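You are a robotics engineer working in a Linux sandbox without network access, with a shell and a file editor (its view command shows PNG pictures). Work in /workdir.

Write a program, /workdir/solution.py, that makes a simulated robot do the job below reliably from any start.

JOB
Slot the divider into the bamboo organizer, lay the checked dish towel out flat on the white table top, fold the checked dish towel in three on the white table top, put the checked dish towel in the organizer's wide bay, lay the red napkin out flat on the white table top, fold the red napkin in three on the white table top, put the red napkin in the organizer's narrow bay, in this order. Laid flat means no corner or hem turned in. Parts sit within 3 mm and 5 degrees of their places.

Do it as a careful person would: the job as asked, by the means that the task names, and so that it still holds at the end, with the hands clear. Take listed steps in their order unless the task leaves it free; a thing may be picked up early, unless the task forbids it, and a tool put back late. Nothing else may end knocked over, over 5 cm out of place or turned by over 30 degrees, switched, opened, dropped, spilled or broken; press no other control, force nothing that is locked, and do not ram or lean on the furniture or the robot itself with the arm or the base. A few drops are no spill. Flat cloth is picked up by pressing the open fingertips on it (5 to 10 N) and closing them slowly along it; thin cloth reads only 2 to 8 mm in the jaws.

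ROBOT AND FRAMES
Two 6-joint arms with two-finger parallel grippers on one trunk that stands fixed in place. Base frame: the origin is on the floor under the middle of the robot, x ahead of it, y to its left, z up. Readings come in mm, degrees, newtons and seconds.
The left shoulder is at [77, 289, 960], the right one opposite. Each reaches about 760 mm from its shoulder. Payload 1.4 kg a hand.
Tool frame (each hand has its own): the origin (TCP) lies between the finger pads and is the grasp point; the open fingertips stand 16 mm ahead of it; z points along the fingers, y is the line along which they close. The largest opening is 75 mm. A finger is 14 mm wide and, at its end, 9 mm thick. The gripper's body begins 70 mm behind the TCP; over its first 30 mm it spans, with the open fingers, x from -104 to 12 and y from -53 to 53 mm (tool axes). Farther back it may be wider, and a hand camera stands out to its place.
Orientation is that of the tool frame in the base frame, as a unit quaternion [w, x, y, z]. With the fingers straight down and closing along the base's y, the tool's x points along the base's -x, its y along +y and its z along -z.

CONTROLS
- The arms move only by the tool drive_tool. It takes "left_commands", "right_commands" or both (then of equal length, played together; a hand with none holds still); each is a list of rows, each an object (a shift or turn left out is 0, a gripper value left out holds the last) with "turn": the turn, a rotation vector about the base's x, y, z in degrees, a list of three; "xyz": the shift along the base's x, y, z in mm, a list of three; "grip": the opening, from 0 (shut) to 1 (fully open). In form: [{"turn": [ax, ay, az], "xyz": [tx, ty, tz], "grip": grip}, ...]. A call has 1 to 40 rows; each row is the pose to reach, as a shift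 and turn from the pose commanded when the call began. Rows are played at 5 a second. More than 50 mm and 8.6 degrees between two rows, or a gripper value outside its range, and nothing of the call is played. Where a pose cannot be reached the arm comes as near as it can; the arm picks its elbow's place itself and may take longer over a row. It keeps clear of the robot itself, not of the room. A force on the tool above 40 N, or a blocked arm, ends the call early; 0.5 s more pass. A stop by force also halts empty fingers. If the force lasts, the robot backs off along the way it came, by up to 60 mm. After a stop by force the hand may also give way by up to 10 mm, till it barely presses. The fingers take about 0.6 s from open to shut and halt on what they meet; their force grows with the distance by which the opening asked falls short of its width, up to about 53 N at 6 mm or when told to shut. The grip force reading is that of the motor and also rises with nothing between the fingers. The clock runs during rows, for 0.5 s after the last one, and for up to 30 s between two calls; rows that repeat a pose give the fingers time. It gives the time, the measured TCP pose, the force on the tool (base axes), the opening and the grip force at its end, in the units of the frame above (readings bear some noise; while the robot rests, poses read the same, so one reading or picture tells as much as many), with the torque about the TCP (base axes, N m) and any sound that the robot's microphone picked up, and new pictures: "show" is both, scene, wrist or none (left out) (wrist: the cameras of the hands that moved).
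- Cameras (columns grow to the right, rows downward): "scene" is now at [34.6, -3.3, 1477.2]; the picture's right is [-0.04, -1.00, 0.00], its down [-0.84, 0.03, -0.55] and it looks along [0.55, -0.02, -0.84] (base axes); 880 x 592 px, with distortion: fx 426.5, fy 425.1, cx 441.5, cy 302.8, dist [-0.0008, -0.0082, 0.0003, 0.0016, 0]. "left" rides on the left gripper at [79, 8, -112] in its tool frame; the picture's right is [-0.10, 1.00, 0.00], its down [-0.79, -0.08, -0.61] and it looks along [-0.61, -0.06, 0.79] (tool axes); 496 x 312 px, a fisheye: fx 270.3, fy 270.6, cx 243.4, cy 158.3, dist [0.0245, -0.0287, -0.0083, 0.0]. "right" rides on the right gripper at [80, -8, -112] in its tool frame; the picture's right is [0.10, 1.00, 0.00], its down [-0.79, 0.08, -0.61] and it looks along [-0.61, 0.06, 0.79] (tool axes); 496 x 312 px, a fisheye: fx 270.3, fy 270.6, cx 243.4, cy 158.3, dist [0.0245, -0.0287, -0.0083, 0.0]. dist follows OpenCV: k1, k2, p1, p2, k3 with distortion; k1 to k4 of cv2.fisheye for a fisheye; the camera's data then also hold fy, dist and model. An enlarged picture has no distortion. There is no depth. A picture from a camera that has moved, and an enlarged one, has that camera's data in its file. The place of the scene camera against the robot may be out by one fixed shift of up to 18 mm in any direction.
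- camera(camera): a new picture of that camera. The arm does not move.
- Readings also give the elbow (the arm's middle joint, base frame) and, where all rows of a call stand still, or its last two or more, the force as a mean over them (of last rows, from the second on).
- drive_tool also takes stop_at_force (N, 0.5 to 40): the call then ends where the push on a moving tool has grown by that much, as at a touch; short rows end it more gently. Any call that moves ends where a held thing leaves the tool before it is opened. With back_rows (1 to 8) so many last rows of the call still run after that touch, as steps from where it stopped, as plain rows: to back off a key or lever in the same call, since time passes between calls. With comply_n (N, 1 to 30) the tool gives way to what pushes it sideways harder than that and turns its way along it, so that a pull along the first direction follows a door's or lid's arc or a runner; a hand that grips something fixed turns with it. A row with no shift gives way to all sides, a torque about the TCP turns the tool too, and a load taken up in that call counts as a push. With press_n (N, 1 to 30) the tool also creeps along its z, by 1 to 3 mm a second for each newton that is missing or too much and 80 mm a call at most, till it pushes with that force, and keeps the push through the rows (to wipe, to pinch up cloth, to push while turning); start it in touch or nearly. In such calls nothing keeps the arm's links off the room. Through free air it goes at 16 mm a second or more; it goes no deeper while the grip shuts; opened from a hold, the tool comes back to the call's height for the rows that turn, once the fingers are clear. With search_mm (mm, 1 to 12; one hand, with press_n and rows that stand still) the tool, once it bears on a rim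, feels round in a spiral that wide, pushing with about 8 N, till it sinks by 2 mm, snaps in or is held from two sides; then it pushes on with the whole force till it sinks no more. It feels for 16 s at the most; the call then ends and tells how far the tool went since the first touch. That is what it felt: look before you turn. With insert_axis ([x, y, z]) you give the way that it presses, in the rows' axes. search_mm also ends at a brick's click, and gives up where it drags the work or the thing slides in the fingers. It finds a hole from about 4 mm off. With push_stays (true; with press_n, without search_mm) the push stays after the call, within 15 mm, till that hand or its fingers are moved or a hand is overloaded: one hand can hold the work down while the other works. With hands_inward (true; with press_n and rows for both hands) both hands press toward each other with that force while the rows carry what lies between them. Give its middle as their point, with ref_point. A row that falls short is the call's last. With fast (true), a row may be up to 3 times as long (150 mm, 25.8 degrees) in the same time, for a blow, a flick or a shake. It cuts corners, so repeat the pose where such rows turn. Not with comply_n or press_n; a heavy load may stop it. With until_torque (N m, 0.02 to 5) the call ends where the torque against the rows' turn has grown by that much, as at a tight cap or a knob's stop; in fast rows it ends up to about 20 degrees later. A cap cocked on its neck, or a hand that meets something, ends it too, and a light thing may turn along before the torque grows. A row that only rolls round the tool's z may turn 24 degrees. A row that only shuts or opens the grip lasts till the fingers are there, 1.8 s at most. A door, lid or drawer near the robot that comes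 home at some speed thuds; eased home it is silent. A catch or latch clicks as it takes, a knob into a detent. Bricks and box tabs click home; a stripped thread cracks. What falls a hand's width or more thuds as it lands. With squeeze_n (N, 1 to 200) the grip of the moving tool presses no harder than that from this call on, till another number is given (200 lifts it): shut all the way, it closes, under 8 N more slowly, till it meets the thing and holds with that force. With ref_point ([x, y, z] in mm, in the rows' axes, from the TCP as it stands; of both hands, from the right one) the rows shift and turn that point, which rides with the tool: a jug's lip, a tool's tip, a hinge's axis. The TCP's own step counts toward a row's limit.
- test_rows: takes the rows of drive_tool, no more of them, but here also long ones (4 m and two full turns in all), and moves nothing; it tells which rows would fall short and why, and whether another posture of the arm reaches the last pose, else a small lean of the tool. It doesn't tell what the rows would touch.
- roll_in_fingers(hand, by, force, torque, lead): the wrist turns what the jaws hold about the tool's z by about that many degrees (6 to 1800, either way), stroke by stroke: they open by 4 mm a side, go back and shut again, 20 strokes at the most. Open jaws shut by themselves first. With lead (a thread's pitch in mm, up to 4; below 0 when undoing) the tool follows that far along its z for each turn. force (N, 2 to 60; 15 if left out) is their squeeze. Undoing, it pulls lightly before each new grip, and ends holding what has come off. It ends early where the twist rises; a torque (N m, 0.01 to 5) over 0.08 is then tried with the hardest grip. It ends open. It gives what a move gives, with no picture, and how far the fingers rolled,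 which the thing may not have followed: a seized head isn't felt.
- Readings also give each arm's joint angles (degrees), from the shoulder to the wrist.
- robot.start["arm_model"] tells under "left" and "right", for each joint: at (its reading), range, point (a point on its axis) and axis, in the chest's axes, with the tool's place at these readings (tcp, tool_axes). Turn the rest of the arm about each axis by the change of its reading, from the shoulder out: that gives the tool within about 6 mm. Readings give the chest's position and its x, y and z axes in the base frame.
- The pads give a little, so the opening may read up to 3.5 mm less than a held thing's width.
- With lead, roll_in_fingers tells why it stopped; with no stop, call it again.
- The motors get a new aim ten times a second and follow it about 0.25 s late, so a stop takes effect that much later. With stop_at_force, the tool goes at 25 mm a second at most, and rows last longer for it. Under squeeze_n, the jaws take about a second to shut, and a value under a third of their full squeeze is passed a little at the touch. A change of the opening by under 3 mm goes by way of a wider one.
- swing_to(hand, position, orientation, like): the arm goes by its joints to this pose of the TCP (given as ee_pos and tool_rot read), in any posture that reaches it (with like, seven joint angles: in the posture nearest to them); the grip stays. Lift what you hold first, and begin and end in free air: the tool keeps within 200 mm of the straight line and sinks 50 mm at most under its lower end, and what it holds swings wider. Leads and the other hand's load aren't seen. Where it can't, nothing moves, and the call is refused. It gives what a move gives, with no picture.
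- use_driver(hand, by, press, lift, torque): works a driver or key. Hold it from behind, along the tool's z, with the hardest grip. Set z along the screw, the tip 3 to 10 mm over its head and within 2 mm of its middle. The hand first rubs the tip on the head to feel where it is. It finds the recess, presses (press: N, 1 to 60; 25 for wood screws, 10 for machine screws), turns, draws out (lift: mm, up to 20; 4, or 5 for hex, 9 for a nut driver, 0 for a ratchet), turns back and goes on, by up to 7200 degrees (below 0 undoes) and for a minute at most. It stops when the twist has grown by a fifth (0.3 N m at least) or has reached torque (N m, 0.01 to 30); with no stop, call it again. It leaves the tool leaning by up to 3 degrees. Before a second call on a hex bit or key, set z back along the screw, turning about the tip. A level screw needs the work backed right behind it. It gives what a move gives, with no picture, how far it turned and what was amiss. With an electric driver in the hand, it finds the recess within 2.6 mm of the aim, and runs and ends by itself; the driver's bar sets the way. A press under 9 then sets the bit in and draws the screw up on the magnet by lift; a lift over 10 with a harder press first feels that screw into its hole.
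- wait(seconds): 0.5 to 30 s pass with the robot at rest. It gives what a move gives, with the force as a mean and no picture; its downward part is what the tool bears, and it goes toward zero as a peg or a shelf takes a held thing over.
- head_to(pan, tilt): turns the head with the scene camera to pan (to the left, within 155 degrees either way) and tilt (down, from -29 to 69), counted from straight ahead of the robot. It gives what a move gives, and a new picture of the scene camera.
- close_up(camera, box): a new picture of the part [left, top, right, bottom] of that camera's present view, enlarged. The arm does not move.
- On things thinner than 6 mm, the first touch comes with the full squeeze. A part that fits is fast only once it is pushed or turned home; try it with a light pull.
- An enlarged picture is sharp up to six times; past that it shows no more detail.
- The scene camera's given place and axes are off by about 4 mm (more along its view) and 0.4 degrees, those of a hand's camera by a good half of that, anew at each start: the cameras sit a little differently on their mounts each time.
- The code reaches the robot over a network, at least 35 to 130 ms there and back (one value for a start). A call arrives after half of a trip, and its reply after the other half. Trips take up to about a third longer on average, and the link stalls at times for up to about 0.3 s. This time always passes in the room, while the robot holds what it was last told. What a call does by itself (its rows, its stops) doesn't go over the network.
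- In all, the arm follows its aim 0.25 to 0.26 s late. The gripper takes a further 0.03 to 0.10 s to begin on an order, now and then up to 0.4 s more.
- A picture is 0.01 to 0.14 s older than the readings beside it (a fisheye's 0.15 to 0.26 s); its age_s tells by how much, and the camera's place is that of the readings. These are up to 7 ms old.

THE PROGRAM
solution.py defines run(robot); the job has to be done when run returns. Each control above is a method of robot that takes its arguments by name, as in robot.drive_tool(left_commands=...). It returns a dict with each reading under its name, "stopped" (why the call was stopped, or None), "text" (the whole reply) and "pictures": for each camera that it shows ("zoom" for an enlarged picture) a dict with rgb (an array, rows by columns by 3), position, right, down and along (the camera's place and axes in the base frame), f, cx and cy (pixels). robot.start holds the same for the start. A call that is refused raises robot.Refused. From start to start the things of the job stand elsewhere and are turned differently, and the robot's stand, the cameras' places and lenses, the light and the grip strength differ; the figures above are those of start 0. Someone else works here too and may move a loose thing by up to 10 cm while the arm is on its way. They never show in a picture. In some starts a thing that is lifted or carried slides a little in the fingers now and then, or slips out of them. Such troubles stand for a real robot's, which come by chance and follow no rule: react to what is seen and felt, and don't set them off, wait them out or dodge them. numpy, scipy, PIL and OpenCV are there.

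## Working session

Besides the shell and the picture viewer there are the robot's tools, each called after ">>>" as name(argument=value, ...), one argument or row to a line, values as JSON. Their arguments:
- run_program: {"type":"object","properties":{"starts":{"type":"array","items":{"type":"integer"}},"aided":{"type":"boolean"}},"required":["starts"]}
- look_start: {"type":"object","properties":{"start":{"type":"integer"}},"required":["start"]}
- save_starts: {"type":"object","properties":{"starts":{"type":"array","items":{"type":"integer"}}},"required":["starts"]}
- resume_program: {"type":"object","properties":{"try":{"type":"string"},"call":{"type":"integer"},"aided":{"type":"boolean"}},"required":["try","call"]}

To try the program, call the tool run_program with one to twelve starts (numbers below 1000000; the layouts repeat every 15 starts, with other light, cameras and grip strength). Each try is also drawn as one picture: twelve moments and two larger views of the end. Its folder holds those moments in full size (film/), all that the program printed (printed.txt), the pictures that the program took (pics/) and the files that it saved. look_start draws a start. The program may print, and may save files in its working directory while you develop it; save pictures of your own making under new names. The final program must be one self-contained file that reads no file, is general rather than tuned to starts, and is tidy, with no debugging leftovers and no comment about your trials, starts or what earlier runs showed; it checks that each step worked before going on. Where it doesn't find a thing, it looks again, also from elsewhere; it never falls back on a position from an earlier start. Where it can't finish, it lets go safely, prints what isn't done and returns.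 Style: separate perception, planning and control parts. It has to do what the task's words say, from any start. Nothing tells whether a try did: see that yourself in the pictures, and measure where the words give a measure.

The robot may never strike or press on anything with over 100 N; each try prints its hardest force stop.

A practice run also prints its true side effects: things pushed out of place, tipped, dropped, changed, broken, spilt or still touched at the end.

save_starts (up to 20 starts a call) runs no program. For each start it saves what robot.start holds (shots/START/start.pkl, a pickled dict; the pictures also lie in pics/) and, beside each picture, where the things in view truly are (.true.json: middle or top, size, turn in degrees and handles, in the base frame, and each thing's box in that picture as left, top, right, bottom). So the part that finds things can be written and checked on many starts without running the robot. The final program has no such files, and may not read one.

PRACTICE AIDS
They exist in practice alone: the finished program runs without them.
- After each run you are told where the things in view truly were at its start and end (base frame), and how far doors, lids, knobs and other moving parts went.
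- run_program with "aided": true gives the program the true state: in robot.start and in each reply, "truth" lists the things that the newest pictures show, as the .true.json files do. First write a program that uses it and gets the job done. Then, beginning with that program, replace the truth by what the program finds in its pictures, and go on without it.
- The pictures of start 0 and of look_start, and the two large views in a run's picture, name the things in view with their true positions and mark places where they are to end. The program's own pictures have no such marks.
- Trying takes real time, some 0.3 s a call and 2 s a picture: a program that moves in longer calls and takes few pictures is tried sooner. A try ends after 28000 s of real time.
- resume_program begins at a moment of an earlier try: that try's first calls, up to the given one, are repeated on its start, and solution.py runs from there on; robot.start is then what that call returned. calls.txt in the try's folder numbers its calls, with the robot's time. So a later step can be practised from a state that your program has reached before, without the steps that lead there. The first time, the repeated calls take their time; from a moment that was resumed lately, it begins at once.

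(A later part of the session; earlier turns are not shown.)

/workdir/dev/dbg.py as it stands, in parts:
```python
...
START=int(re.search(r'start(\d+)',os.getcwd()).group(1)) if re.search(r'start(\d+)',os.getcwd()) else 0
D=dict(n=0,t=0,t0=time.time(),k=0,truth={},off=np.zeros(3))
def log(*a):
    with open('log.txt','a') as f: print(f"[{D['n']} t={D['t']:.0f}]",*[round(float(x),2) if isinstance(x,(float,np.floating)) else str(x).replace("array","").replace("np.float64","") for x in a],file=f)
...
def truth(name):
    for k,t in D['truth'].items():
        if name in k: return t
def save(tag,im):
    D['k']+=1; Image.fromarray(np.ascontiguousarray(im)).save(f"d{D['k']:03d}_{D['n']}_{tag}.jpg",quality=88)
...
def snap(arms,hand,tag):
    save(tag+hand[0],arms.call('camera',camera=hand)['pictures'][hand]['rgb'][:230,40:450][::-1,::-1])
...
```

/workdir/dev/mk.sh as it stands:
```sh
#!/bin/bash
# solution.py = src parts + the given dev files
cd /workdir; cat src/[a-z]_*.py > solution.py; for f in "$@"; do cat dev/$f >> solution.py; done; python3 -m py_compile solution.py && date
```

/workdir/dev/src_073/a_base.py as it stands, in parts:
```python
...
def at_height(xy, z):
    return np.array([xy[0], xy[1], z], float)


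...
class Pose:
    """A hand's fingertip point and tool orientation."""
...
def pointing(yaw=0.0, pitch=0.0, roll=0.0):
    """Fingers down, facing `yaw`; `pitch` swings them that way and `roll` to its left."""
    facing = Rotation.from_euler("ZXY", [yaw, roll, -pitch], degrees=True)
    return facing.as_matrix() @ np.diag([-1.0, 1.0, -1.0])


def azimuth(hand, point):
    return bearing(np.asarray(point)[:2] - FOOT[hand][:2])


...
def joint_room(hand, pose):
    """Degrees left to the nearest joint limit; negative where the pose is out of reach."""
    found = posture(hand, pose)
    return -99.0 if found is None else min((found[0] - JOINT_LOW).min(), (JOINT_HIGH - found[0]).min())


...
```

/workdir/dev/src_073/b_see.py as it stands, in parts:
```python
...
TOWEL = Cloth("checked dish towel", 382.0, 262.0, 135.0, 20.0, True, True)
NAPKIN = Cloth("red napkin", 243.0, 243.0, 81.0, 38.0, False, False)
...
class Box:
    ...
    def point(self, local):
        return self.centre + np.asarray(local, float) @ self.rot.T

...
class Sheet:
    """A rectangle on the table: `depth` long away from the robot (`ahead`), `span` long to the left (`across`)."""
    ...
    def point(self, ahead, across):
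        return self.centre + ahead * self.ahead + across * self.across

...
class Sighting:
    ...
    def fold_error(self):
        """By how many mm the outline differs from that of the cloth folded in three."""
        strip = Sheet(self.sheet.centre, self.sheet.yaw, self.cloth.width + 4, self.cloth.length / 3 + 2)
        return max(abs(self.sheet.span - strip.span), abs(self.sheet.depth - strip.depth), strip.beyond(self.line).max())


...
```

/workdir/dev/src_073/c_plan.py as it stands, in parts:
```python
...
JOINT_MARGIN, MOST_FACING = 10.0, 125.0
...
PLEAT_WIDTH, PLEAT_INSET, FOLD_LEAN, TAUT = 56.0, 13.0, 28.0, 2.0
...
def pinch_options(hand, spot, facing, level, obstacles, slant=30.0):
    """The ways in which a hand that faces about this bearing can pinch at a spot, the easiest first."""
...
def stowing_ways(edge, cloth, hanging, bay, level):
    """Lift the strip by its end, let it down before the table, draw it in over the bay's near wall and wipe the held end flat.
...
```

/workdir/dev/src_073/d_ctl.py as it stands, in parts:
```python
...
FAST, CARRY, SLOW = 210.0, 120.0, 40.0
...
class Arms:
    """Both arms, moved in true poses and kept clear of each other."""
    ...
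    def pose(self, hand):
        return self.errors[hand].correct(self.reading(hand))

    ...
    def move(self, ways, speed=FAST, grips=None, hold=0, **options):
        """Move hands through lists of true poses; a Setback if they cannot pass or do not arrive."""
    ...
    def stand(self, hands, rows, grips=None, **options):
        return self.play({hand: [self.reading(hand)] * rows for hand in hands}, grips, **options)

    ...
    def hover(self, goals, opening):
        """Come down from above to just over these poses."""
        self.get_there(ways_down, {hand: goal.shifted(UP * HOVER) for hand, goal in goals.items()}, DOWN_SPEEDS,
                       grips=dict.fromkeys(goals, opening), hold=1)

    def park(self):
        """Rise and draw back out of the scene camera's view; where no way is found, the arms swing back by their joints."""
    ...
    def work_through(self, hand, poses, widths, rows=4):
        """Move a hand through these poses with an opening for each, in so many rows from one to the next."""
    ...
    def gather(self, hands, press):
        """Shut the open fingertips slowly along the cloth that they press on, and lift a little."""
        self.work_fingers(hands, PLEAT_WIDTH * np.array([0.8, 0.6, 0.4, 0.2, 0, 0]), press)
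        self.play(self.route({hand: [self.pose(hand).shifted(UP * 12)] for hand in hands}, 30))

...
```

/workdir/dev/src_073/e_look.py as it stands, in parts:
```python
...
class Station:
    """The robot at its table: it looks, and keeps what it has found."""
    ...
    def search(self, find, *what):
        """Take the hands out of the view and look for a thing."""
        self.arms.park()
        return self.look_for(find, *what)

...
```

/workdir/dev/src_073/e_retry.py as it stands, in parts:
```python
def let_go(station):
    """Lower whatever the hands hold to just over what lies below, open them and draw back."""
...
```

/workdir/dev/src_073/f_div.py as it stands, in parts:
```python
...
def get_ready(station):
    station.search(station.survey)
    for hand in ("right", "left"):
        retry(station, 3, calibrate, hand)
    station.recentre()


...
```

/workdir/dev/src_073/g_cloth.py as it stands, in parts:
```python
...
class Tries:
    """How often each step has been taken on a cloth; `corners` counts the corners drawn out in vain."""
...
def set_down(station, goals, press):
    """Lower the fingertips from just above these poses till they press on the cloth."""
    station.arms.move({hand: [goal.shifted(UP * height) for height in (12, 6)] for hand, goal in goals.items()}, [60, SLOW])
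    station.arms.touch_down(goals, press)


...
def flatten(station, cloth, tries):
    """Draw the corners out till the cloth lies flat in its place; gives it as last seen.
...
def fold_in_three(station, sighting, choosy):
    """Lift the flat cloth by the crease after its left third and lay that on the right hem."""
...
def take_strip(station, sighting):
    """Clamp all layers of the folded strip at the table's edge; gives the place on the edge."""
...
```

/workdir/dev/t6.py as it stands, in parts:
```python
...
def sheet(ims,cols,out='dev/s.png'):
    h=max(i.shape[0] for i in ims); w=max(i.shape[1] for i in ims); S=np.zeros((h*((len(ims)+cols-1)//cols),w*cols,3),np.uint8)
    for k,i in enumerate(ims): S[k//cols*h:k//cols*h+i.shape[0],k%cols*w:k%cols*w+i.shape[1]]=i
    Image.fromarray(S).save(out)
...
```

View /workdir/dev/s1.png

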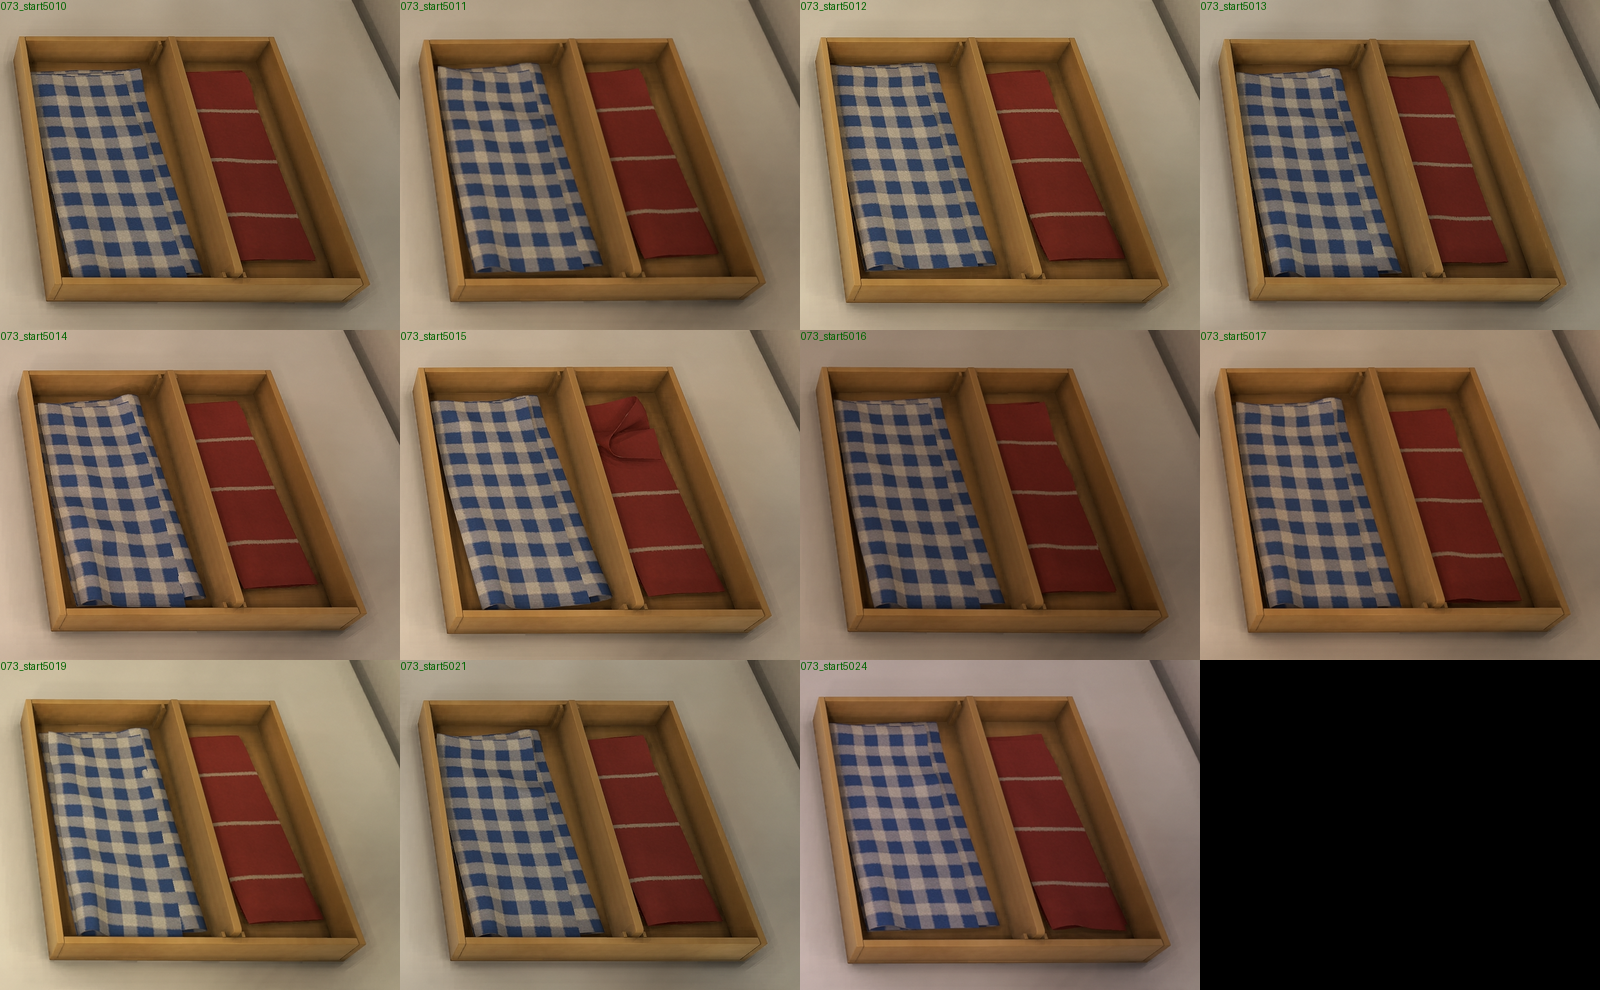

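```bash
cd /workdir; python3 - <<'E'
from PIL import Image, ImageDraw
import glob
d='runs/073_start5018/pics/'
fs=[d+f+'.png' for f in ['059_zoom','063_zoom','074_scene','075_zoom','125_zoom']]
for s in (4201,4202,4203): fs+=sorted(glob.glob(f'runs/070_start{s}/*_all.jpg'))[-1:]
w,h=480,330
S=Image.new('RGB',(4*w,2*h));D=ImageDraw.Draw(S)
for k,f in enumerate(fs):
    im=Image.open(f); im.thumbnail((w,h)); S.paste(im,(k%4*w,k//4*h)); D.text((k%4*w+2,k//4*h+2),f[5:],fill=(0,128,0))
S.save('dev/s.png')
E
cat dev/drop.py dev/y24.py; sed -n '/^class TopView/,/^def fit_held_divider/p' src/b_see.py
```

```text
_play=Arms.play
def play(self,rows,grips=None,heed_slips=True,**o):
    if D.get('drop') and holds_divider(self) and not grips and 'right' in rows:
        D['held']=D.get('held',0)+1
        k,share=D['drop']
        if D['held']==k:
            D['drop']=None; n=max(int(share*len(rows['right'])),1); P=rows['right']
            log('DROP',k,n,len(P),P[n-1].tip)
            _play(self,{'right':P[:n]+P[n-1:n]*2},{'right':[0]*(n-1)+[16,16,0]},False); _play(self,{'right':[self.reading('right')]*3},{'right':0},False)
            return 'the held thing left the tool'
    return _play(self,rows,grips,heed_slips,**o)
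Arms.play=play
DROPS=[(1,.5),(1,.9),(2,.25),(2,.5),(2,.75),(2,1),(3,.4),(6,.5),(6,1),(7,.3),(7,.6),(7,1)]
@guarded
def run(robot):
    S=Station(robot); get_ready(S); D['drop']=DROPS[START%12]
    try: insert_divider(S)
    except Setback: let_go(S)
    S.search(S.find_organizer); log('truth',truth('divider')); keep(S,'s1')
    zoom(S,'all',(300,-520),(850,250))
    t=truth('divider'); c=np.array(t['centre'])+D['off']
    for name,pts in (('org',Box.standing(S.organizer.centre[:2],S.level,0,ORGANIZER_SIZE+20).corners()),('div',Box.standing(c[:2],S.level,t['yaw'],DIVIDER_SIZE+[20,70,0]).corners())):
        px=S.scene.project(pts); box=np.r_[px.min(0)-10,px.max(0)+10]
        d=S.arms.call('close_up',camera='scene',box=[int(v) for v in box])['pictures']['zoom']; pickle.dump((d,t),open(name+'.pkl','wb'))
    pickle.dump(S.arms.call('camera',camera='scene')['pictures']['scene'],open('scene.pkl','wb'))
class TopView:
    """A picture redrawn as seen from above on a level plane: rows run along x, columns along y."""

    def __init__(self, picture, low, high, level, step=1.0):
        self.low, self.step = np.floor(np.asarray(low, float)[:2]), step
        xs, ys = (np.arange(self.low[i], high[i], step) for i in (0, 1))
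        self.points = np.dstack(np.meshgrid(xs, ys, indexing="ij") + (np.full((len(xs), len(ys)), level),))
        pixels = picture.project(self.points)
        layers = [picture.sample(layer, pixels) for layer in (picture.warm, picture.red, picture.light)]
        self.seen = np.isfinite(layers[0])
        self.warm, self.red, self.light = (np.nan_to_num(layer).astype(np.float32) for layer in layers)
        self.wood = (self.warm > 0.45) & (self.red < 0.62 * self.warm) & (self.light > -1.9)

    def disc(self, radius):
        size = 2 * int(round(radius / self.step)) + 1
        return cv2.getStructuringElement(cv2.MORPH_ELLIPSE, (size, size))

    def morph(self, mask, operation, radius):
        pad = int(radius / self.step) + 2
        done = cv2.morphologyEx(np.pad(mask, pad).astype(np.uint8), operation, self.disc(radius))
        return done[pad:-pad, pad:-pad] > 0

    def outlines(self, mask, least_area):
        """Counter-clockwise outlines of the mask's patches, the largest first."""
        found = cv2.findContours(mask.astype(np.uint8), cv2.RETR_EXTERNAL, cv2.CHAIN_APPROX_NONE)[0]
        lines = [self.low + self.step * contour[:, 0, ::-1] for contour in found]
        lines = [line if area(line) > 0 else line[::-1] for line in lines if abs(area(line)) >= least_area]
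        return sorted(lines, key=area, reverse=True)

    def dye(self, cloth):
        """From 0 to 1, how strongly each cell shows the cloth's colour."""
        return np.clip(-self.warm / 0.6 if cloth.checked else (self.red - 0.55 * np.clip(self.warm, 0, 0.9)) / 0.5, 0, 1)

    def cloth_mask(self, cloth):
        dye = self.dye(cloth)
        if not cloth.checked:
            return self.morph(self.morph(dye > 0.5, cv2.MORPH_CLOSE, 4 + self.step), cv2.MORPH_OPEN, 1)
        blue = self.morph((dye > 0.75) & (self.light < -0.5), cv2.MORPH_OPEN, 1)
        hem_line = cv2.morphologyEx(self.light + self.warm, cv2.MORPH_BLACKHAT, self.disc(2)) > 0.2
        hem_line &= ~self.morph(self.morph(self.warm > 0.35, cv2.MORPH_OPEN, 2), cv2.MORPH_DILATE, 9)
        tinged = (hem_line | ((dye > 0.22) & (self.light < -0.2))) & self.morph(blue, cv2.MORPH_DILATE, 23)
        return self.morph(self.morph(tinged, cv2.MORPH_CLOSE, 13), cv2.MORPH_OPEN, 1)


def area(line):
    return 0.5 * np.sum(line[:, 0] * np.roll(line[:, 1], -1) - line[:, 1] * np.roll(line[:, 0], -1))


def least_rectangle(points):
    """Centre, side lengths (the longer first) and bearing of the longer side."""
    centre, sides, angle = cv2.minAreaRect(np.asarray(points, np.float32))
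    return np.array(centre), np.sort(sides)[::-1], wrap(angle + (0 if sides[0] >= sides[1] else 90), 180)


def robust_fit(misses, guess, spread, scales, start=None):
    """The values near `guess` that make most of `misses(values)` small."""
    guess = np.asarray(guess, float)
    values = guess if start is None else start
    for scale in scales:
        def cost(trial):
            miss = misses(trial) / scale
            return np.r_[0.5 * np.sign(miss) * np.sqrt(np.log1p(miss ** 2)), (trial - guess) / spread]
        values = optimize.least_squares(cost, values, x_scale=spread, xtol=1e-4, ftol=1e-4, max_nfev=30).x
    return values


def wood_patches(view, eye, least_radius, apart_from=None):
    """Centre, sides and bearing of each wooden patch that lies wholly in the view, the largest first."""
    wood = ndimage.binary_fill_holes(view.wood)
    if apart_from:
        wood &= apart_from.outside(eye, unit(view.points.reshape(-1, 3) - eye)).reshape(wood.shape) > 0.006
    lines = view.outlines(view.morph(wood, cv2.MORPH_OPEN, least_radius), 3000)
    patches = [least_rectangle(line) for line in lines if line[:, 1].max() < view.points[0, -1, 1] - view.step]
    return [(centre - 0.03 * (centre - eye[:2]), sides, yaw) for centre, sides, yaw in patches]


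def wood_edge_rays(picture):
    """Rays through the edges where wood stands against the white table."""
    wood = picture.wood()
    found = cv2.findContours(wood.astype(np.uint8), cv2.RETR_LIST, cv2.CHAIN_APPROX_NONE)[0]
    cells = np.vstack([np.zeros((1, 2), int)] + [contour[::3, 0] for contour in found if len(contour) > 30])
    slope = np.gradient(cv2.GaussianBlur(wood.astype(np.float32), (0, 0), 2.5))
    outward = -unit(np.c_[slope[1][cells[:, 1], cells[:, 0]], slope[0][cells[:, 1], cells[:, 0]]])
    steps = np.linspace(-4, 4, 17)
    across = cells[:, None] + outward[:, None] * steps[:, None]
    blue, warm, light = (picture.sample(layer, across) for layer in (picture.rgb[..., 2], picture.warm, picture.light))
    clear = np.isfinite(blue).all(1) & (np.abs(warm[:, -1]) < 0.3) & (light[:, -1] > -1.0) & (blue[:, -1] > 1.5 * blue[:, 0])
    clear[0] = False
    rise = np.clip(np.diff(blue[clear]), 0, None) ** 3
    offset = rise @ (steps[1:] + steps[:-1]) / 2 / rise.sum(1)
    return picture.rays(cells[clear] + outward[clear] * offset[:, None]) if clear.any() else np.zeros((0, 3))


def shade_edge_rays(picture, box):
    """Rays through the edges within wood that run like the box's silhouette, with the lighter side inward."""
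    down, right = (ndimage.gaussian_filter(picture.light, 1.2, order=order) for order in ((1, 0), (0, 1)))
    edges = cv2.Canny(*((1000 * slope).astype(np.int16) for slope in (right, down)), 7, 12, L2gradient=True)
    rows, columns = np.nonzero((edges > 0) & ndimage.binary_erosion(picture.wood(), iterations=3))
    cells, lighter = np.c_[columns, rows][::3], unit(np.c_[right[rows, columns], down[rows, columns]])[::3]
    if not len(cells):
        return np.zeros((0, 3))
    rays = picture.rays(cells)
    inward = box.outside(picture.origin, rays) - box.outside(picture.origin, picture.rays(cells + lighter))
    return rays[inward * picture.focal > 0.75]


def fit_boxes(picture, boxes_for, guess, spread, gate, against_wood=False):
    """Fit boxes to the wood's outline; gives the values and the length of outline (mm) that agrees.

    Only edges within `gate` mm of the first guess's silhouette count.
    """
    rays = wood_edge_rays(picture)
    if against_wood:
        rays = np.vstack([rays, shade_edge_rays(picture, boxes_for(guess)[0])])
    distance = norm(boxes_for(guess)[0].centre - picture.origin)

    def misses(values):
        return distance * np.min([box.outside(picture.origin, rays) for box in boxes_for(values)], axis=0)

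    rays = rays[np.abs(misses(guess)) < gate]
    if len(rays) < 20:
        return np.asarray(guess, float), 0.0
    values = robust_fit(misses, guess, np.asarray(spread, float), (gate / 3, 2.0, 0.7))
    return values, np.sum(np.abs(misses(values)) < 1.5) * 3 * distance / picture.focal


def front_edge(view):
    """The x of the table's front edge, which the camera sees with the board's face below it."""
    profile = np.median(view.light[:, np.abs(view.points[0, :, 1]) < 300], axis=1)
    last_dark = np.nonzero(profile[:int(200 / view.step)] < -0.45)[0]
    if not len(last_dark):
        raise Setback("the table's front edge is not in view")
    return view.points[last_dark[-1], 0, 0] + TABLE_FACE


def slot_side(picture, organizer):
    """1 or -1: to which side of the organizer's middle the slot's ribs stand on its far wall."""
    def ribbing(side):
        across, height = np.meshgrid(side * SLOT_OFFSET + np.arange(-16.0, 16.0), np.arange(-8.0, 16.0, 2))
        wall = np.full(across.shape, ORGANIZER_SIZE[0] / 2 - ORGANIZER_WALL - 5)
        light = picture.sample(picture.light, picture.project(organizer.point(np.dstack([wall, across, height]))))
        return np.nanmean(np.abs(np.diff(np.nanmean(light, axis=0))))
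    return max((1, -1), key=ribbing)


def divider_in_rest(values, level):
    """The divider and its rest for their place, their yaw and how far the rest is off the divider's middle."""
    x, y, yaw, slid = values
    return [Box.standing([x, y], level + REST_FLOOR, yaw, DIVIDER_SIZE),
            Box.standing([x, y] + heading(yaw) * slid, level, yaw, REST_SIZE)]


def fit_divider(picture, guess, gate):
    """The upright divider near a guess, also against wood; gives its box and the length of outline that agrees."""
    def boxes_for(values):
        return [guess.moved(values[:3], *values[3:])]

    values, agreeing = fit_boxes(picture, boxes_for, np.zeros(5), [8, 1.0, 0.2, 0.1, 0.4], gate, against_wood=True)
    return boxes_for(values)[0], agreeing


def standing_places(picture, organizer):
    """Where the divider may stand askew in the organizer, judged by the long, straight edges within it."""
    top = organizer.foot + ORGANIZER_FLOOR + DIVIDER_SIZE[2]
    view = TopView(picture, organizer.centre - 150, organizer.centre + 150, top)
    slopes = (ndimage.gaussian_filter(view.light, 1.0, order=order) for order in ((0, 1), (1, 0)))
    edges = cv2.Canny(*((1000 * slope).astype(np.int16) for slope in slopes), 10, 20, L2gradient=True)
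    lines = cv2.HoughLinesP(edges, 1, np.pi / 360, 100, minLineLength=180, maxLineGap=25)
    ends = [] if lines is None else view.low + lines.reshape(-1, 2, 2)[..., ::-1]
    places = [Box.standing((a + b) / 2, top - DIVIDER_SIZE[2], wrap(bearing(b - a), 180), DIVIDER_SIZE) for a, b in ends]
    return [place.moved([place.offset(organizer)[0], aside, 0]) for place, aside in product(places, (-4, 4))
            if abs(wrap(place.yaw - organizer.yaw, 90)) > 3]


def fit_held_divider(hand_picture, scene_picture, guess, organizer):
```

View /workdir/dev/s.png

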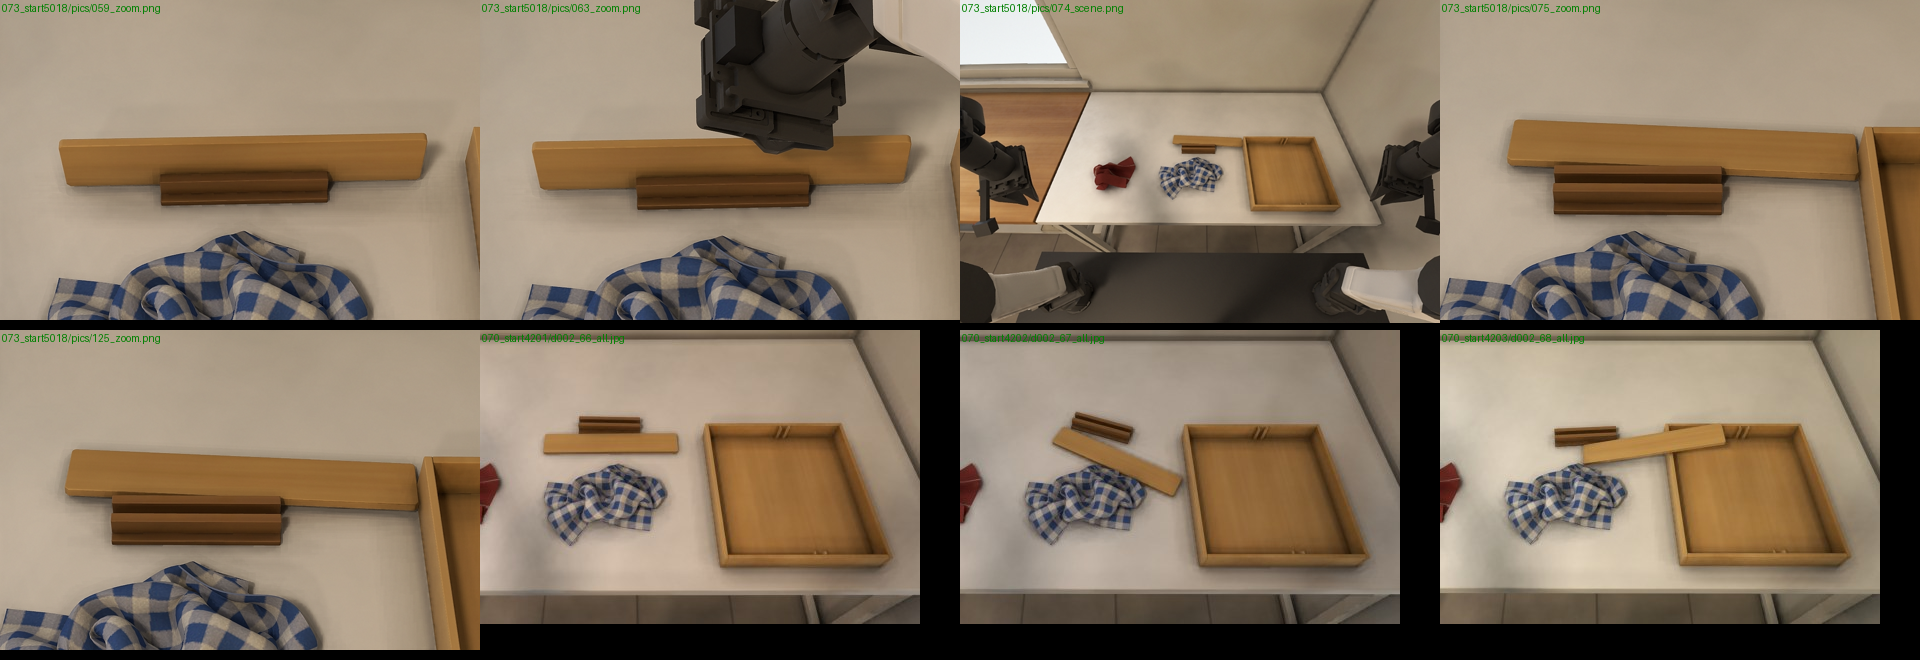

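```bash
cd /workdir; for r in 073_start5018 071_start5003; do sed -n '52,68p' runs/$r/calls.txt | awk '{printf "%s:%s:%s ",$1,$2,substr($4,1,5)}'; echo; done; head -3 runs/073_start5018/calls.txt; grep -l 'left the tool' runs/0[4-6]*/log.txt | wc -l; ls -d runs/0[4-6]*/log.txt | wc -l; for f in $(grep -l 'left the tool' runs/0[4-6]*/log.txt); do echo $f $(grep -m1 'left the tool' $f | cut -c1-90); done | head -20
cat > dev/y26.py <<'E'

def lay_test(S,s,v,bay,level):
    A,cloth=S.arms,s.cloth
    edge=take_strip(S,s)
    hanging=cloth.width-21
    rising,crossing,laying,wiping=stowing_ways(edge,cloth,hanging,bay,level)
    A.errors['right'].trim[:]=0
    A.move({'right':rising+crossing[1:]+laying[:4]},CARRY)
    def L(ahead,height,least=0):
        choice=[Pose(at_height(bay.point(ahead,0),level+height),pointing(bay.yaw+across,0,-roll)) for across in (90,82,74) for roll in np.arange(least,60.0,2.0)]
        return max(choice,key=lambda pose:min(joint_room('right',pose),JOINT_MARGIN))
    end=hanging-cloth.width/2-18
    if v==4:
        A.move({'right':laying[4:5]+[L(end-55,72,-10),L(end,55)]},80,hold=2)
        A.work_through('right',[L(end,55),L(end+25,55)],[3,40],3); A.move({'right':[L(end+25,90),L(end-20,100)]},80,hold=2)
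    else:
        A.move({'right':laying[4:5]+[L(end-70,60,-10),L(end-20,48),L(end,38)]},80,hold=2)
        A.stand(['right'],3,{'right':16}); A.move({'right':[L(end+20,34),L(end+38,21),L(end+38,90),L(end-20,100)]},[60,60,60,120],hold=2)
    snap(A,'right',f'mid{v}'); t=truth('napkin'); mid=dict(top=t['top_z']-740,c=t['corners'])
    A.move({'right':[L(end-50,70),L(end-45,21),L(end+40,20),L(end+40,90)]},[120,60,50,80],{'right':0})
    return mid

def dump_towel(S):
    A=S.arms; s=S.search(S.find_cloth,TOWEL)
    p=pinch_options('right',s.middle,azimuth('right',s.middle),S.level,S.obstacles)[0]
    A.hover({'right':p.pose(S.level+20)},PLEAT_WIDTH); set_down(S,{'right':p.pose(S.level+15)},7); A.gather(['right'],7)
    P=lambda x,y,h:Pose(at_height([x,y],S.level+h),pointing(azimuth('right',[x,y]),15))
    A.move({'right':[P(450,20,270),P(470,-370,270),P(490,-370,90)]},[CARRY,FAST,CARRY],hold=1); A.stand(['right'],3,{'right':40}); A.park()

class Late(BaseException): pass
_call2=Arms.call
def call(self,control,**a):
    if D['t']>560: raise Late()
    return _call2(self,control,**a)
Arms.call=call
@guarded
def run(robot):
  with suppress(Late):
    S=Station(robot); get_ready(S); d=S.search(S.find_divider); S.rest=Box(d.centre,d.rot,d.size+[0,36,10])
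    dump_towel(S)
    k,folded,s=START,False,None
    bay=Sheet(np.array([S.front+145,-85.0]),0.0,300.0,110.0)
    while True:
        try:
            s=s or S.search(S.find_cloth,NAPKIN,6)
            if folded and s.fold_error()<50:
                v=(4,5)[k%2]; k+=1
                mid=lay_test(S,s,v,bay,S.level-5)
                s=S.search(S.find_cloth,NAPKIN,6); t=truth('napkin')
                log('RESULT',json.dumps(dict(v=v,depth=s.sheet.depth,span=s.sheet.span,err=s.fold_error(),x=[float(s.line[:,0].min()-bay.centre[0]),float(s.line[:,0].max()-bay.centre[0])],top=t['top_z']-740,mid=mid,c=t['corners'],k=D['k'])))
            else:
                tries=Tries(folds=int(folded)); s=flatten(S,NAPKIN,tries); folded=True; fold_in_three(S,s,False); s=None
        except Setback:
            let_go(S); s=None
E
dev/mk.sh dbg.py y26.py
```

```text
52:68.4:drive 53:68.5:camer 54:68.7:close 55:71.3:drive 56:72.4:drive 57:74.3:drive 58:75.5:drive 59:82.4:drive 60:85.9:drive 61:91.1:drive 62:91.2:camer 63:91.5:close 64:97.1:drive 65:97.2:camer 66:97.4:close 67:100.0:drive 68:101.0:drive 
52:64.3:drive 53:64.3:camer 54:64.5:close 55:67.0:drive 56:68.0:drive 57:69.9:drive 58:71.3:drive 59:78.4:drive 60:81.2:drive 61:85.0:drive 62:85.1:camer 63:85.2:close 64:87.3:drive 65:88.7:drive 66:90.0:drive 67:91.6:drive 68:94.6:drive 
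1 2.5 s drive_tool
2 3.7 s head_to
3 3.8 s camera
52
185
runs/043_start1/log.txt [124 t=177] ! stopped in row 11 (right hand): the held thing left the tool; the command
runs/043_start26/log.txt [133 t=199] ! stopped in row 8 (right hand): the held thing left the tool; the commande
runs/043_start7/log.txt [137 t=199] ! stopped in row 11 (right hand): the held thing left the tool; the command
runs/046_start1/log.txt [158 t=238] ! stopped in row 11 (right hand): the held thing left the tool; the command
runs/046_start31/log.txt [57 t=74] ! stopped in row 2 (right hand): the held thing left the tool; the commanded
runs/046_start7/log.txt [166 t=249] ! stopped in row 8 (right hand): the held thing left the tool; the commande
runs/047_start2004/log.txt [291 t=432] ! stopped in row 14 (right hand): the held thing left the tool; the command
runs/047_start2007/log.txt [244 t=389] ! stopped in row 13 (right hand): the held thing left the tool; the command
runs/047_start2009/log.txt [168 t=243] ! stopped in row 13 (right hand): the held thing left the tool; the command
runs/051_start3007/log.txt [325 t=435] ! stopped in row 13 (right hand): the held thing left the tool; the command
runs/051_start3009/log.txt [281 t=424] ! stopped in row 15 (right hand): the held thing left the tool; the command
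runs/052_start3005/log.txt [86 t=117] ! stopped in row 1 (right hand): the held thing left the tool; the commanded
runs/052_start3007/log.txt [164 t=232] ! stopped in row 11 (right hand): the held thing left the tool; the command
runs/053_start3002/log.txt [84 t=105] ! stopped in row 5 (right hand): the held thing left the tool; the commanded
runs/055_start3012/log.txt [275 t=422] ! stopped in row 14 (right hand): the held thing left the tool; the command
runs/055_start3016/log.txt [163 t=241] ! stopped in row 13 (right hand): the held thing left the tool; the command
runs/055_start3018/log.txt [159 t=224] ! stopped in row 13 (right hand): the held thing left the tool; the command
runs/055_start3020/log.txt [242 t=366] ! stopped in row 14 (right hand): the held thing left the tool; the command
runs/058_start3012/log.txt [134 t=422] ! stopped in row 13 (right hand): the held thing left the tool; the command
runs/059_start3022/log.txt [162 t=242] ! stopped in row 13 (right hand): the held thing left the tool; the command
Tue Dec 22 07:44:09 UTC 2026
```

>>> run_program(
  starts=[4342,4346,4348,4349,4357,4361,4363,4364,4372,4376,4378,4379],
  aided=true,
)

```text
start 4342: the program ran to its end; ended at 562 s after 304 calls; force stops 0; side effects: red napkin is still touched; picture: runs/074_start4342/film.png
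truly, at the start (base frame, mm): bamboo divider middle [704.0, -12.0, 772.0], turned -117.0 degrees; checked dish towel middle [470.0, 50.0, 759.0]; white table top top [635.0, -22.0, 740.0], turned 90.0 degrees; organizer's wide bay top [485.0, -260.0, 744.0], turned 0.0 degrees; red napkin middle [466.0, 354.0, 762.0]; organizer's narrow bay top [485.0, -406.0, 744.0], turned 0.0 degrees; bamboo organizer middle [485.0, -322.0, 762.0], turned 0.0 degrees
truly, at the end (base frame, mm): bamboo divider middle [704.0, -12.0, 772.0], turned -117.0 degrees; checked dish towel middle [473.0, -381.0, 771.0]; white table top top [635.0, -22.0, 740.0], turned 90.0 degrees; organizer's wide bay top [485.0, -260.0, 744.0], turned 0.0 degrees; red napkin middle [250.0, -76.0, 720.0]; bamboo organizer middle [485.0, -322.0, 762.0], turned 0.0 degrees

start 4346: the program ran to its end; ended at 565 s after 298 calls; force stops 0; side effects: red napkin is still touched; picture: runs/074_start4346/film.png
truly, at the start (base frame, mm): bamboo divider middle [722.0, -64.0, 772.0], turned -88.0 degrees; checked dish towel middle [470.0, 49.0, 759.0]; white table top top [635.0, -22.0, 740.0], turned 90.0 degrees; organizer's wide bay top [485.0, -261.0, 744.0], turned 0.0 degrees; red napkin middle [466.0, 353.0, 762.0]; organizer's narrow bay top [485.0, -407.0, 744.0], turned 0.0 degrees; bamboo organizer middle [485.0, -322.0, 762.0], turned 0.0 degrees; slotted rest middle [722.0, -64.0, 751.0], turned -88.0 degrees
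truly, at the end (base frame, mm): bamboo divider middle [722.0, -64.0, 772.0], turned -88.0 degrees; checked dish towel middle [465.0, -374.0, 780.0]; white table top top [635.0, -22.0, 740.0], turned 90.0 degrees; organizer's wide bay top [485.0, -261.0, 744.0], turned 0.0 degrees; red napkin middle [408.0, -76.0, 743.0]; bamboo organizer middle [485.0, -322.0, 762.0], turned 0.0 degrees; slotted rest middle [722.0, -64.0, 751.0], turned -88.0 degrees

start 4348: the program ran to its end; ended at 563 s after 314 calls; force stops 0; side effects: none; picture: runs/074_start4348/film.png
truly, at the start (base frame, mm): bamboo divider middle [693.0, 2.0, 772.0], turned -64.0 degrees; checked dish towel middle [470.0, 50.0, 759.0]; white table top top [635.0, -22.0, 740.0], turned 90.0 degrees; organizer's wide bay top [485.0, -260.0, 744.0], turned 0.0 degrees; red napkin middle [466.0, 354.0, 762.0]; organizer's narrow bay top [485.0, -406.0, 744.0], turned 0.0 degrees; bamboo organizer middle [485.0, -322.0, 762.0], turned 0.0 degrees
truly, at the end (base frame, mm): bamboo divider middle [693.0, 2.0, 772.0], turned -64.0 degrees; checked dish towel middle [485.0, -384.0, 774.0]; white table top top [635.0, -22.0, 740.0], turned 90.0 degrees; organizer's wide bay top [485.0, -260.0, 744.0], turned 0.0 degrees; red napkin middle [450.0, -78.0, 741.0]; bamboo organizer middle [485.0, -322.0, 762.0], turned 0.0 degrees; slotted rest middle [693.0, 2.0, 751.0], turned -64.0 degrees

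start 4349: the program ran to its end; ended at 564 s after 321 calls; force stops 0; side effects: red napkin is still touched; picture: runs/074_start4349/film.png
truly, at the start (base frame, mm): bamboo divider middle [673.0, -45.0, 772.0], turned -90.0 degrees; checked dish towel middle [470.0, 49.0, 759.0]; white table top top [635.0, -22.0, 740.0], turned 90.0 degrees; organizer's wide bay top [485.0, -261.0, 744.0], turned 0.0 degrees; red napkin middle [466.0, 353.0, 762.0]; organizer's narrow bay top [485.0, -407.0, 744.0], turned 0.0 degrees; bamboo organizer middle [485.0, -322.0, 762.0], turned 0.0 degrees; slotted rest middle [673.0, -45.0, 751.0], turned -90.0 degrees
truly, at the end (base frame, mm): bamboo divider middle [673.0, -45.0, 772.0], turned -90.0 degrees; white table top top [635.0, -22.0, 740.0], turned 90.0 degrees; organizer's wide bay top [485.0, -261.0, 744.0], turned 0.0 degrees; red napkin middle [250.0, -76.0, 719.0]; bamboo organizer middle [485.0, -322.0, 762.0], turned 0.0 degrees; slotted rest middle [673.0, -45.0, 751.0], turned -90.0 degrees

start 4357: the program ran to its end; ended at 560 s after 289 calls; force stops 0; side effects: none; picture: runs/074_start4357/film.png
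truly, at the start (base frame, mm): bamboo divider middle [704.0, -12.0, 772.0], turned -117.0 degrees; checked dish towel middle [470.0, 49.0, 759.0]; white table top top [635.0, -22.0, 740.0], turned 90.0 degrees; organizer's wide bay top [485.0, -261.0, 744.0], turned 0.0 degrees; red napkin middle [466.0, 353.0, 762.0]; organizer's narrow bay top [485.0, -407.0, 744.0], turned 0.0 degrees; bamboo organizer middle [485.0, -322.0, 762.0], turned 0.0 degrees
truly, at the end (base frame, mm): bamboo divider middle [704.0, -12.0, 772.0], turned -117.0 degrees; checked dish towel middle [496.0, -378.0, 768.0]; white table top top [635.0, -22.0, 740.0], turned 90.0 degrees; organizer's wide bay top [485.0, -261.0, 744.0], turned 0.0 degrees; red napkin middle [439.0, -82.0, 741.0]; bamboo organizer middle [485.0, -322.0, 762.0], turned 0.0 degrees; slotted rest middle [704.0, -12.0, 751.0], turned -117.0 degrees

start 4361: the program ran to its end; ended at 561 s after 301 calls; force stops 0; side effects: none; picture: runs/074_start4361/film.png
truly, at the start (base frame, mm): bamboo divider middle [722.0, -64.0, 772.0], turned -88.0 degrees; checked dish towel middle [470.0, 50.0, 759.0]; white table top top [635.0, -22.0, 740.0], turned 90.0 degrees; organizer's wide bay top [485.0, -260.0, 744.0], turned 0.0 degrees; red napkin middle [466.0, 354.0, 762.0]; organizer's narrow bay top [485.0, -406.0, 744.0], turned 0.0 degrees; bamboo organizer middle [485.0, -322.0, 762.0], turned 0.0 degrees
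truly, at the end (base frame, mm): bamboo divider middle [722.0, -64.0, 772.0], turned -88.0 degrees; checked dish towel middle [484.0, -383.0, 776.0]; white table top top [635.0, -22.0, 740.0], turned 90.0 degrees; organizer's wide bay top [485.0, -260.0, 744.0], turned 0.0 degrees; red napkin middle [435.0, -84.0, 742.0]; bamboo organizer middle [485.0, -322.0, 762.0], turned 0.0 degrees

start 4363: the program ran to its end; ended at 565 s after 304 calls; force stops 0; side effects: none; picture: runs/074_start4363/film.png
truly, at the start (base frame, mm): bamboo divider middle [693.0, 1.0, 772.0], turned -64.0 degrees; checked dish towel middle [470.0, 49.0, 759.0]; white table top top [635.0, -22.0, 740.0], turned 90.0 degrees; organizer's wide bay top [485.0, -261.0, 744.0], turned 0.0 degrees; red napkin middle [466.0, 353.0, 762.0]; organizer's narrow bay top [485.0, -407.0, 744.0], turned 0.0 degrees; bamboo organizer middle [485.0, -322.0, 762.0], turned 0.0 degrees; slotted rest middle [693.0, 1.0, 751.0], turned -64.0 degrees
truly, at the end (base frame, mm): bamboo divider middle [693.0, 1.0, 772.0], turned -64.0 degrees; checked dish towel middle [486.0, -381.0, 771.0]; white table top top [635.0, -22.0, 740.0], turned 90.0 degrees; organizer's wide bay top [485.0, -261.0, 744.0], turned 0.0 degrees; red napkin middle [439.0, -82.0, 741.0]; organizer's narrow bay top [485.0, -407.0, 744.0], turned 0.0 degrees; bamboo organizer middle [485.0, -322.0, 762.0], turned 0.0 degrees

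start 4364: the program ran to its end; ended at 560 s after 324 calls; force stops 0; side effects: none; picture: runs/074_start4364/film.png
truly, at the start (base frame, mm): bamboo divider middle [673.0, -45.0, 772.0], turned -90.0 degrees; checked dish towel middle [470.0, 50.0, 759.0]; white table top top [635.0, -22.0, 740.0], turned 90.0 degrees; organizer's wide bay top [485.0, -260.0, 744.0], turned 0.0 degrees; red napkin middle [466.0, 354.0, 762.0]; organizer's narrow bay top [485.0, -406.0, 744.0], turned 0.0 degrees; bamboo organizer middle [485.0, -322.0, 762.0], turned 0.0 degrees; slotted rest middle [673.0, -45.0, 751.0], turned -90.0 degrees
truly, at the end (base frame, mm): bamboo divider middle [673.0, -45.0, 772.0], turned -90.0 degrees; checked dish towel middle [475.0, -377.0, 776.0]; white table top top [635.0, -22.0, 740.0], turned 90.0 degrees; organizer's wide bay top [485.0, -260.0, 744.0], turned 0.0 degrees; red napkin middle [440.0, -74.0, 741.0]; bamboo organizer middle [485.0, -322.0, 762.0], turned 0.0 degrees

start 4372: the program ran to its end; ended at 561 s after 330 calls; force stops 0; side effects: red napkin is still touched; picture: runs/074_start4372/film.png
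truly, at the start (base frame, mm): bamboo divider middle [704.0, -12.0, 772.0], turned -117.0 degrees; checked dish towel middle [470.0, 49.0, 759.0]; white table top top [635.0, -22.0, 740.0], turned 90.0 degrees; organizer's wide bay top [485.0, -261.0, 744.0], turned 0.0 degrees; red napkin middle [466.0, 353.0, 762.0]; organizer's narrow bay top [485.0, -407.0, 744.0], turned 0.0 degrees; bamboo organizer middle [485.0, -322.0, 762.0], turned 0.0 degrees
truly, at the end (base frame, mm): bamboo divider middle [704.0, -12.0, 772.0], turned -117.0 degrees; checked dish towel middle [494.0, -379.0, 770.0]; white table top top [635.0, -22.0, 740.0], turned 90.0 degrees; organizer's wide bay top [485.0, -261.0, 744.0], turned 0.0 degrees; red napkin middle [464.0, -74.0, 743.0]; bamboo organizer middle [485.0, -322.0, 762.0], turned 0.0 degrees; slotted rest middle [704.0, -12.0, 751.0], turned -117.0 degrees

start 4376: the program ran to its end; ended at 561 s after 315 calls; force stops 0; side effects: red napkin is still touched; picture: runs/074_start4376/film.png
truly, at the start (base frame, mm): bamboo divider middle [722.0, -64.0, 772.0], turned -88.0 degrees; checked dish towel middle [470.0, 49.0, 759.0]; white table top top [635.0, -22.0, 740.0], turned 90.0 degrees; organizer's wide bay top [485.0, -261.0, 744.0], turned 0.0 degrees; red napkin middle [466.0, 353.0, 762.0]; organizer's narrow bay top [485.0, -407.0, 744.0], turned 0.0 degrees; bamboo organizer middle [485.0, -322.0, 762.0], turned 0.0 degrees
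truly, at the end (base frame, mm): bamboo divider middle [722.0, -64.0, 772.0], turned -88.0 degrees; checked dish towel middle [482.0, -378.0, 770.0]; white table top top [635.0, -22.0, 740.0], turned 90.0 degrees; organizer's wide bay top [485.0, -261.0, 744.0], turned 0.0 degrees; red napkin middle [249.0, -78.0, 720.0]; bamboo organizer middle [485.0, -322.0, 762.0], turned 0.0 degrees

start 4378: the program ran to its end; ended at 562 s after 312 calls; force stops 0; side effects: none; picture: runs/074_start4378/film.png
truly, at the start (base frame, mm): bamboo divider middle [693.0, 2.0, 772.0], turned -64.0 degrees; checked dish towel middle [470.0, 50.0, 759.0]; white table top top [635.0, -22.0, 740.0], turned 90.0 degrees; organizer's wide bay top [485.0, -260.0, 744.0], turned 0.0 degrees; red napkin middle [466.0, 354.0, 762.0]; organizer's narrow bay top [485.0, -406.0, 744.0], turned 0.0 degrees; bamboo organizer middle [485.0, -322.0, 762.0], turned 0.0 degrees; slotted rest middle [693.0, 2.0, 751.0], turned -64.0 degrees
truly, at the end (base frame, mm): bamboo divider middle [693.0, 2.0, 772.0], turned -64.0 degrees; checked dish towel middle [471.0, -376.0, 776.0]; white table top top [635.0, -22.0, 740.0], turned 90.0 degrees; organizer's wide bay top [485.0, -260.0, 744.0], turned 0.0 degrees; red napkin middle [402.0, -72.0, 741.0]; bamboo organizer middle [485.0, -322.0, 762.0], turned 0.0 degrees; slotted rest middle [693.0, 2.0, 751.0], turned -64.0 degrees

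start 4379: the program ran to its end; ended at 563 s after 322 calls; force stops 0; side effects: none; picture: runs/074_start4379/film.png
truly, at the start (base frame, mm): bamboo divider middle [673.0, -45.0, 772.0], turned -90.0 degrees; checked dish towel middle [470.0, 50.0, 759.0]; white table top top [635.0, -22.0, 740.0], turned 90.0 degrees; organizer's wide bay top [485.0, -260.0, 744.0], turned 0.0 degrees; red napkin middle [466.0, 354.0, 762.0]; organizer's narrow bay top [485.0, -406.0, 744.0], turned 0.0 degrees; bamboo organizer middle [485.0, -322.0, 762.0], turned 0.0 degrees
truly, at the end (base frame, mm): bamboo divider middle [673.0, -45.0, 772.0], turned -90.0 degrees; checked dish towel middle [468.0, -373.0, 773.0]; white table top top [635.0, -22.0, 740.0], turned 90.0 degrees; organizer's wide bay top [485.0, -260.0, 744.0], turned 0.0 degrees; red napkin middle [436.0, -73.0, 741.0]; slotted rest middle [673.0, -45.0, 751.0], turned -90.0 degrees; bamboo organizer middle [485.0, -322.0, 762.0], turned 0.0 degrees
```

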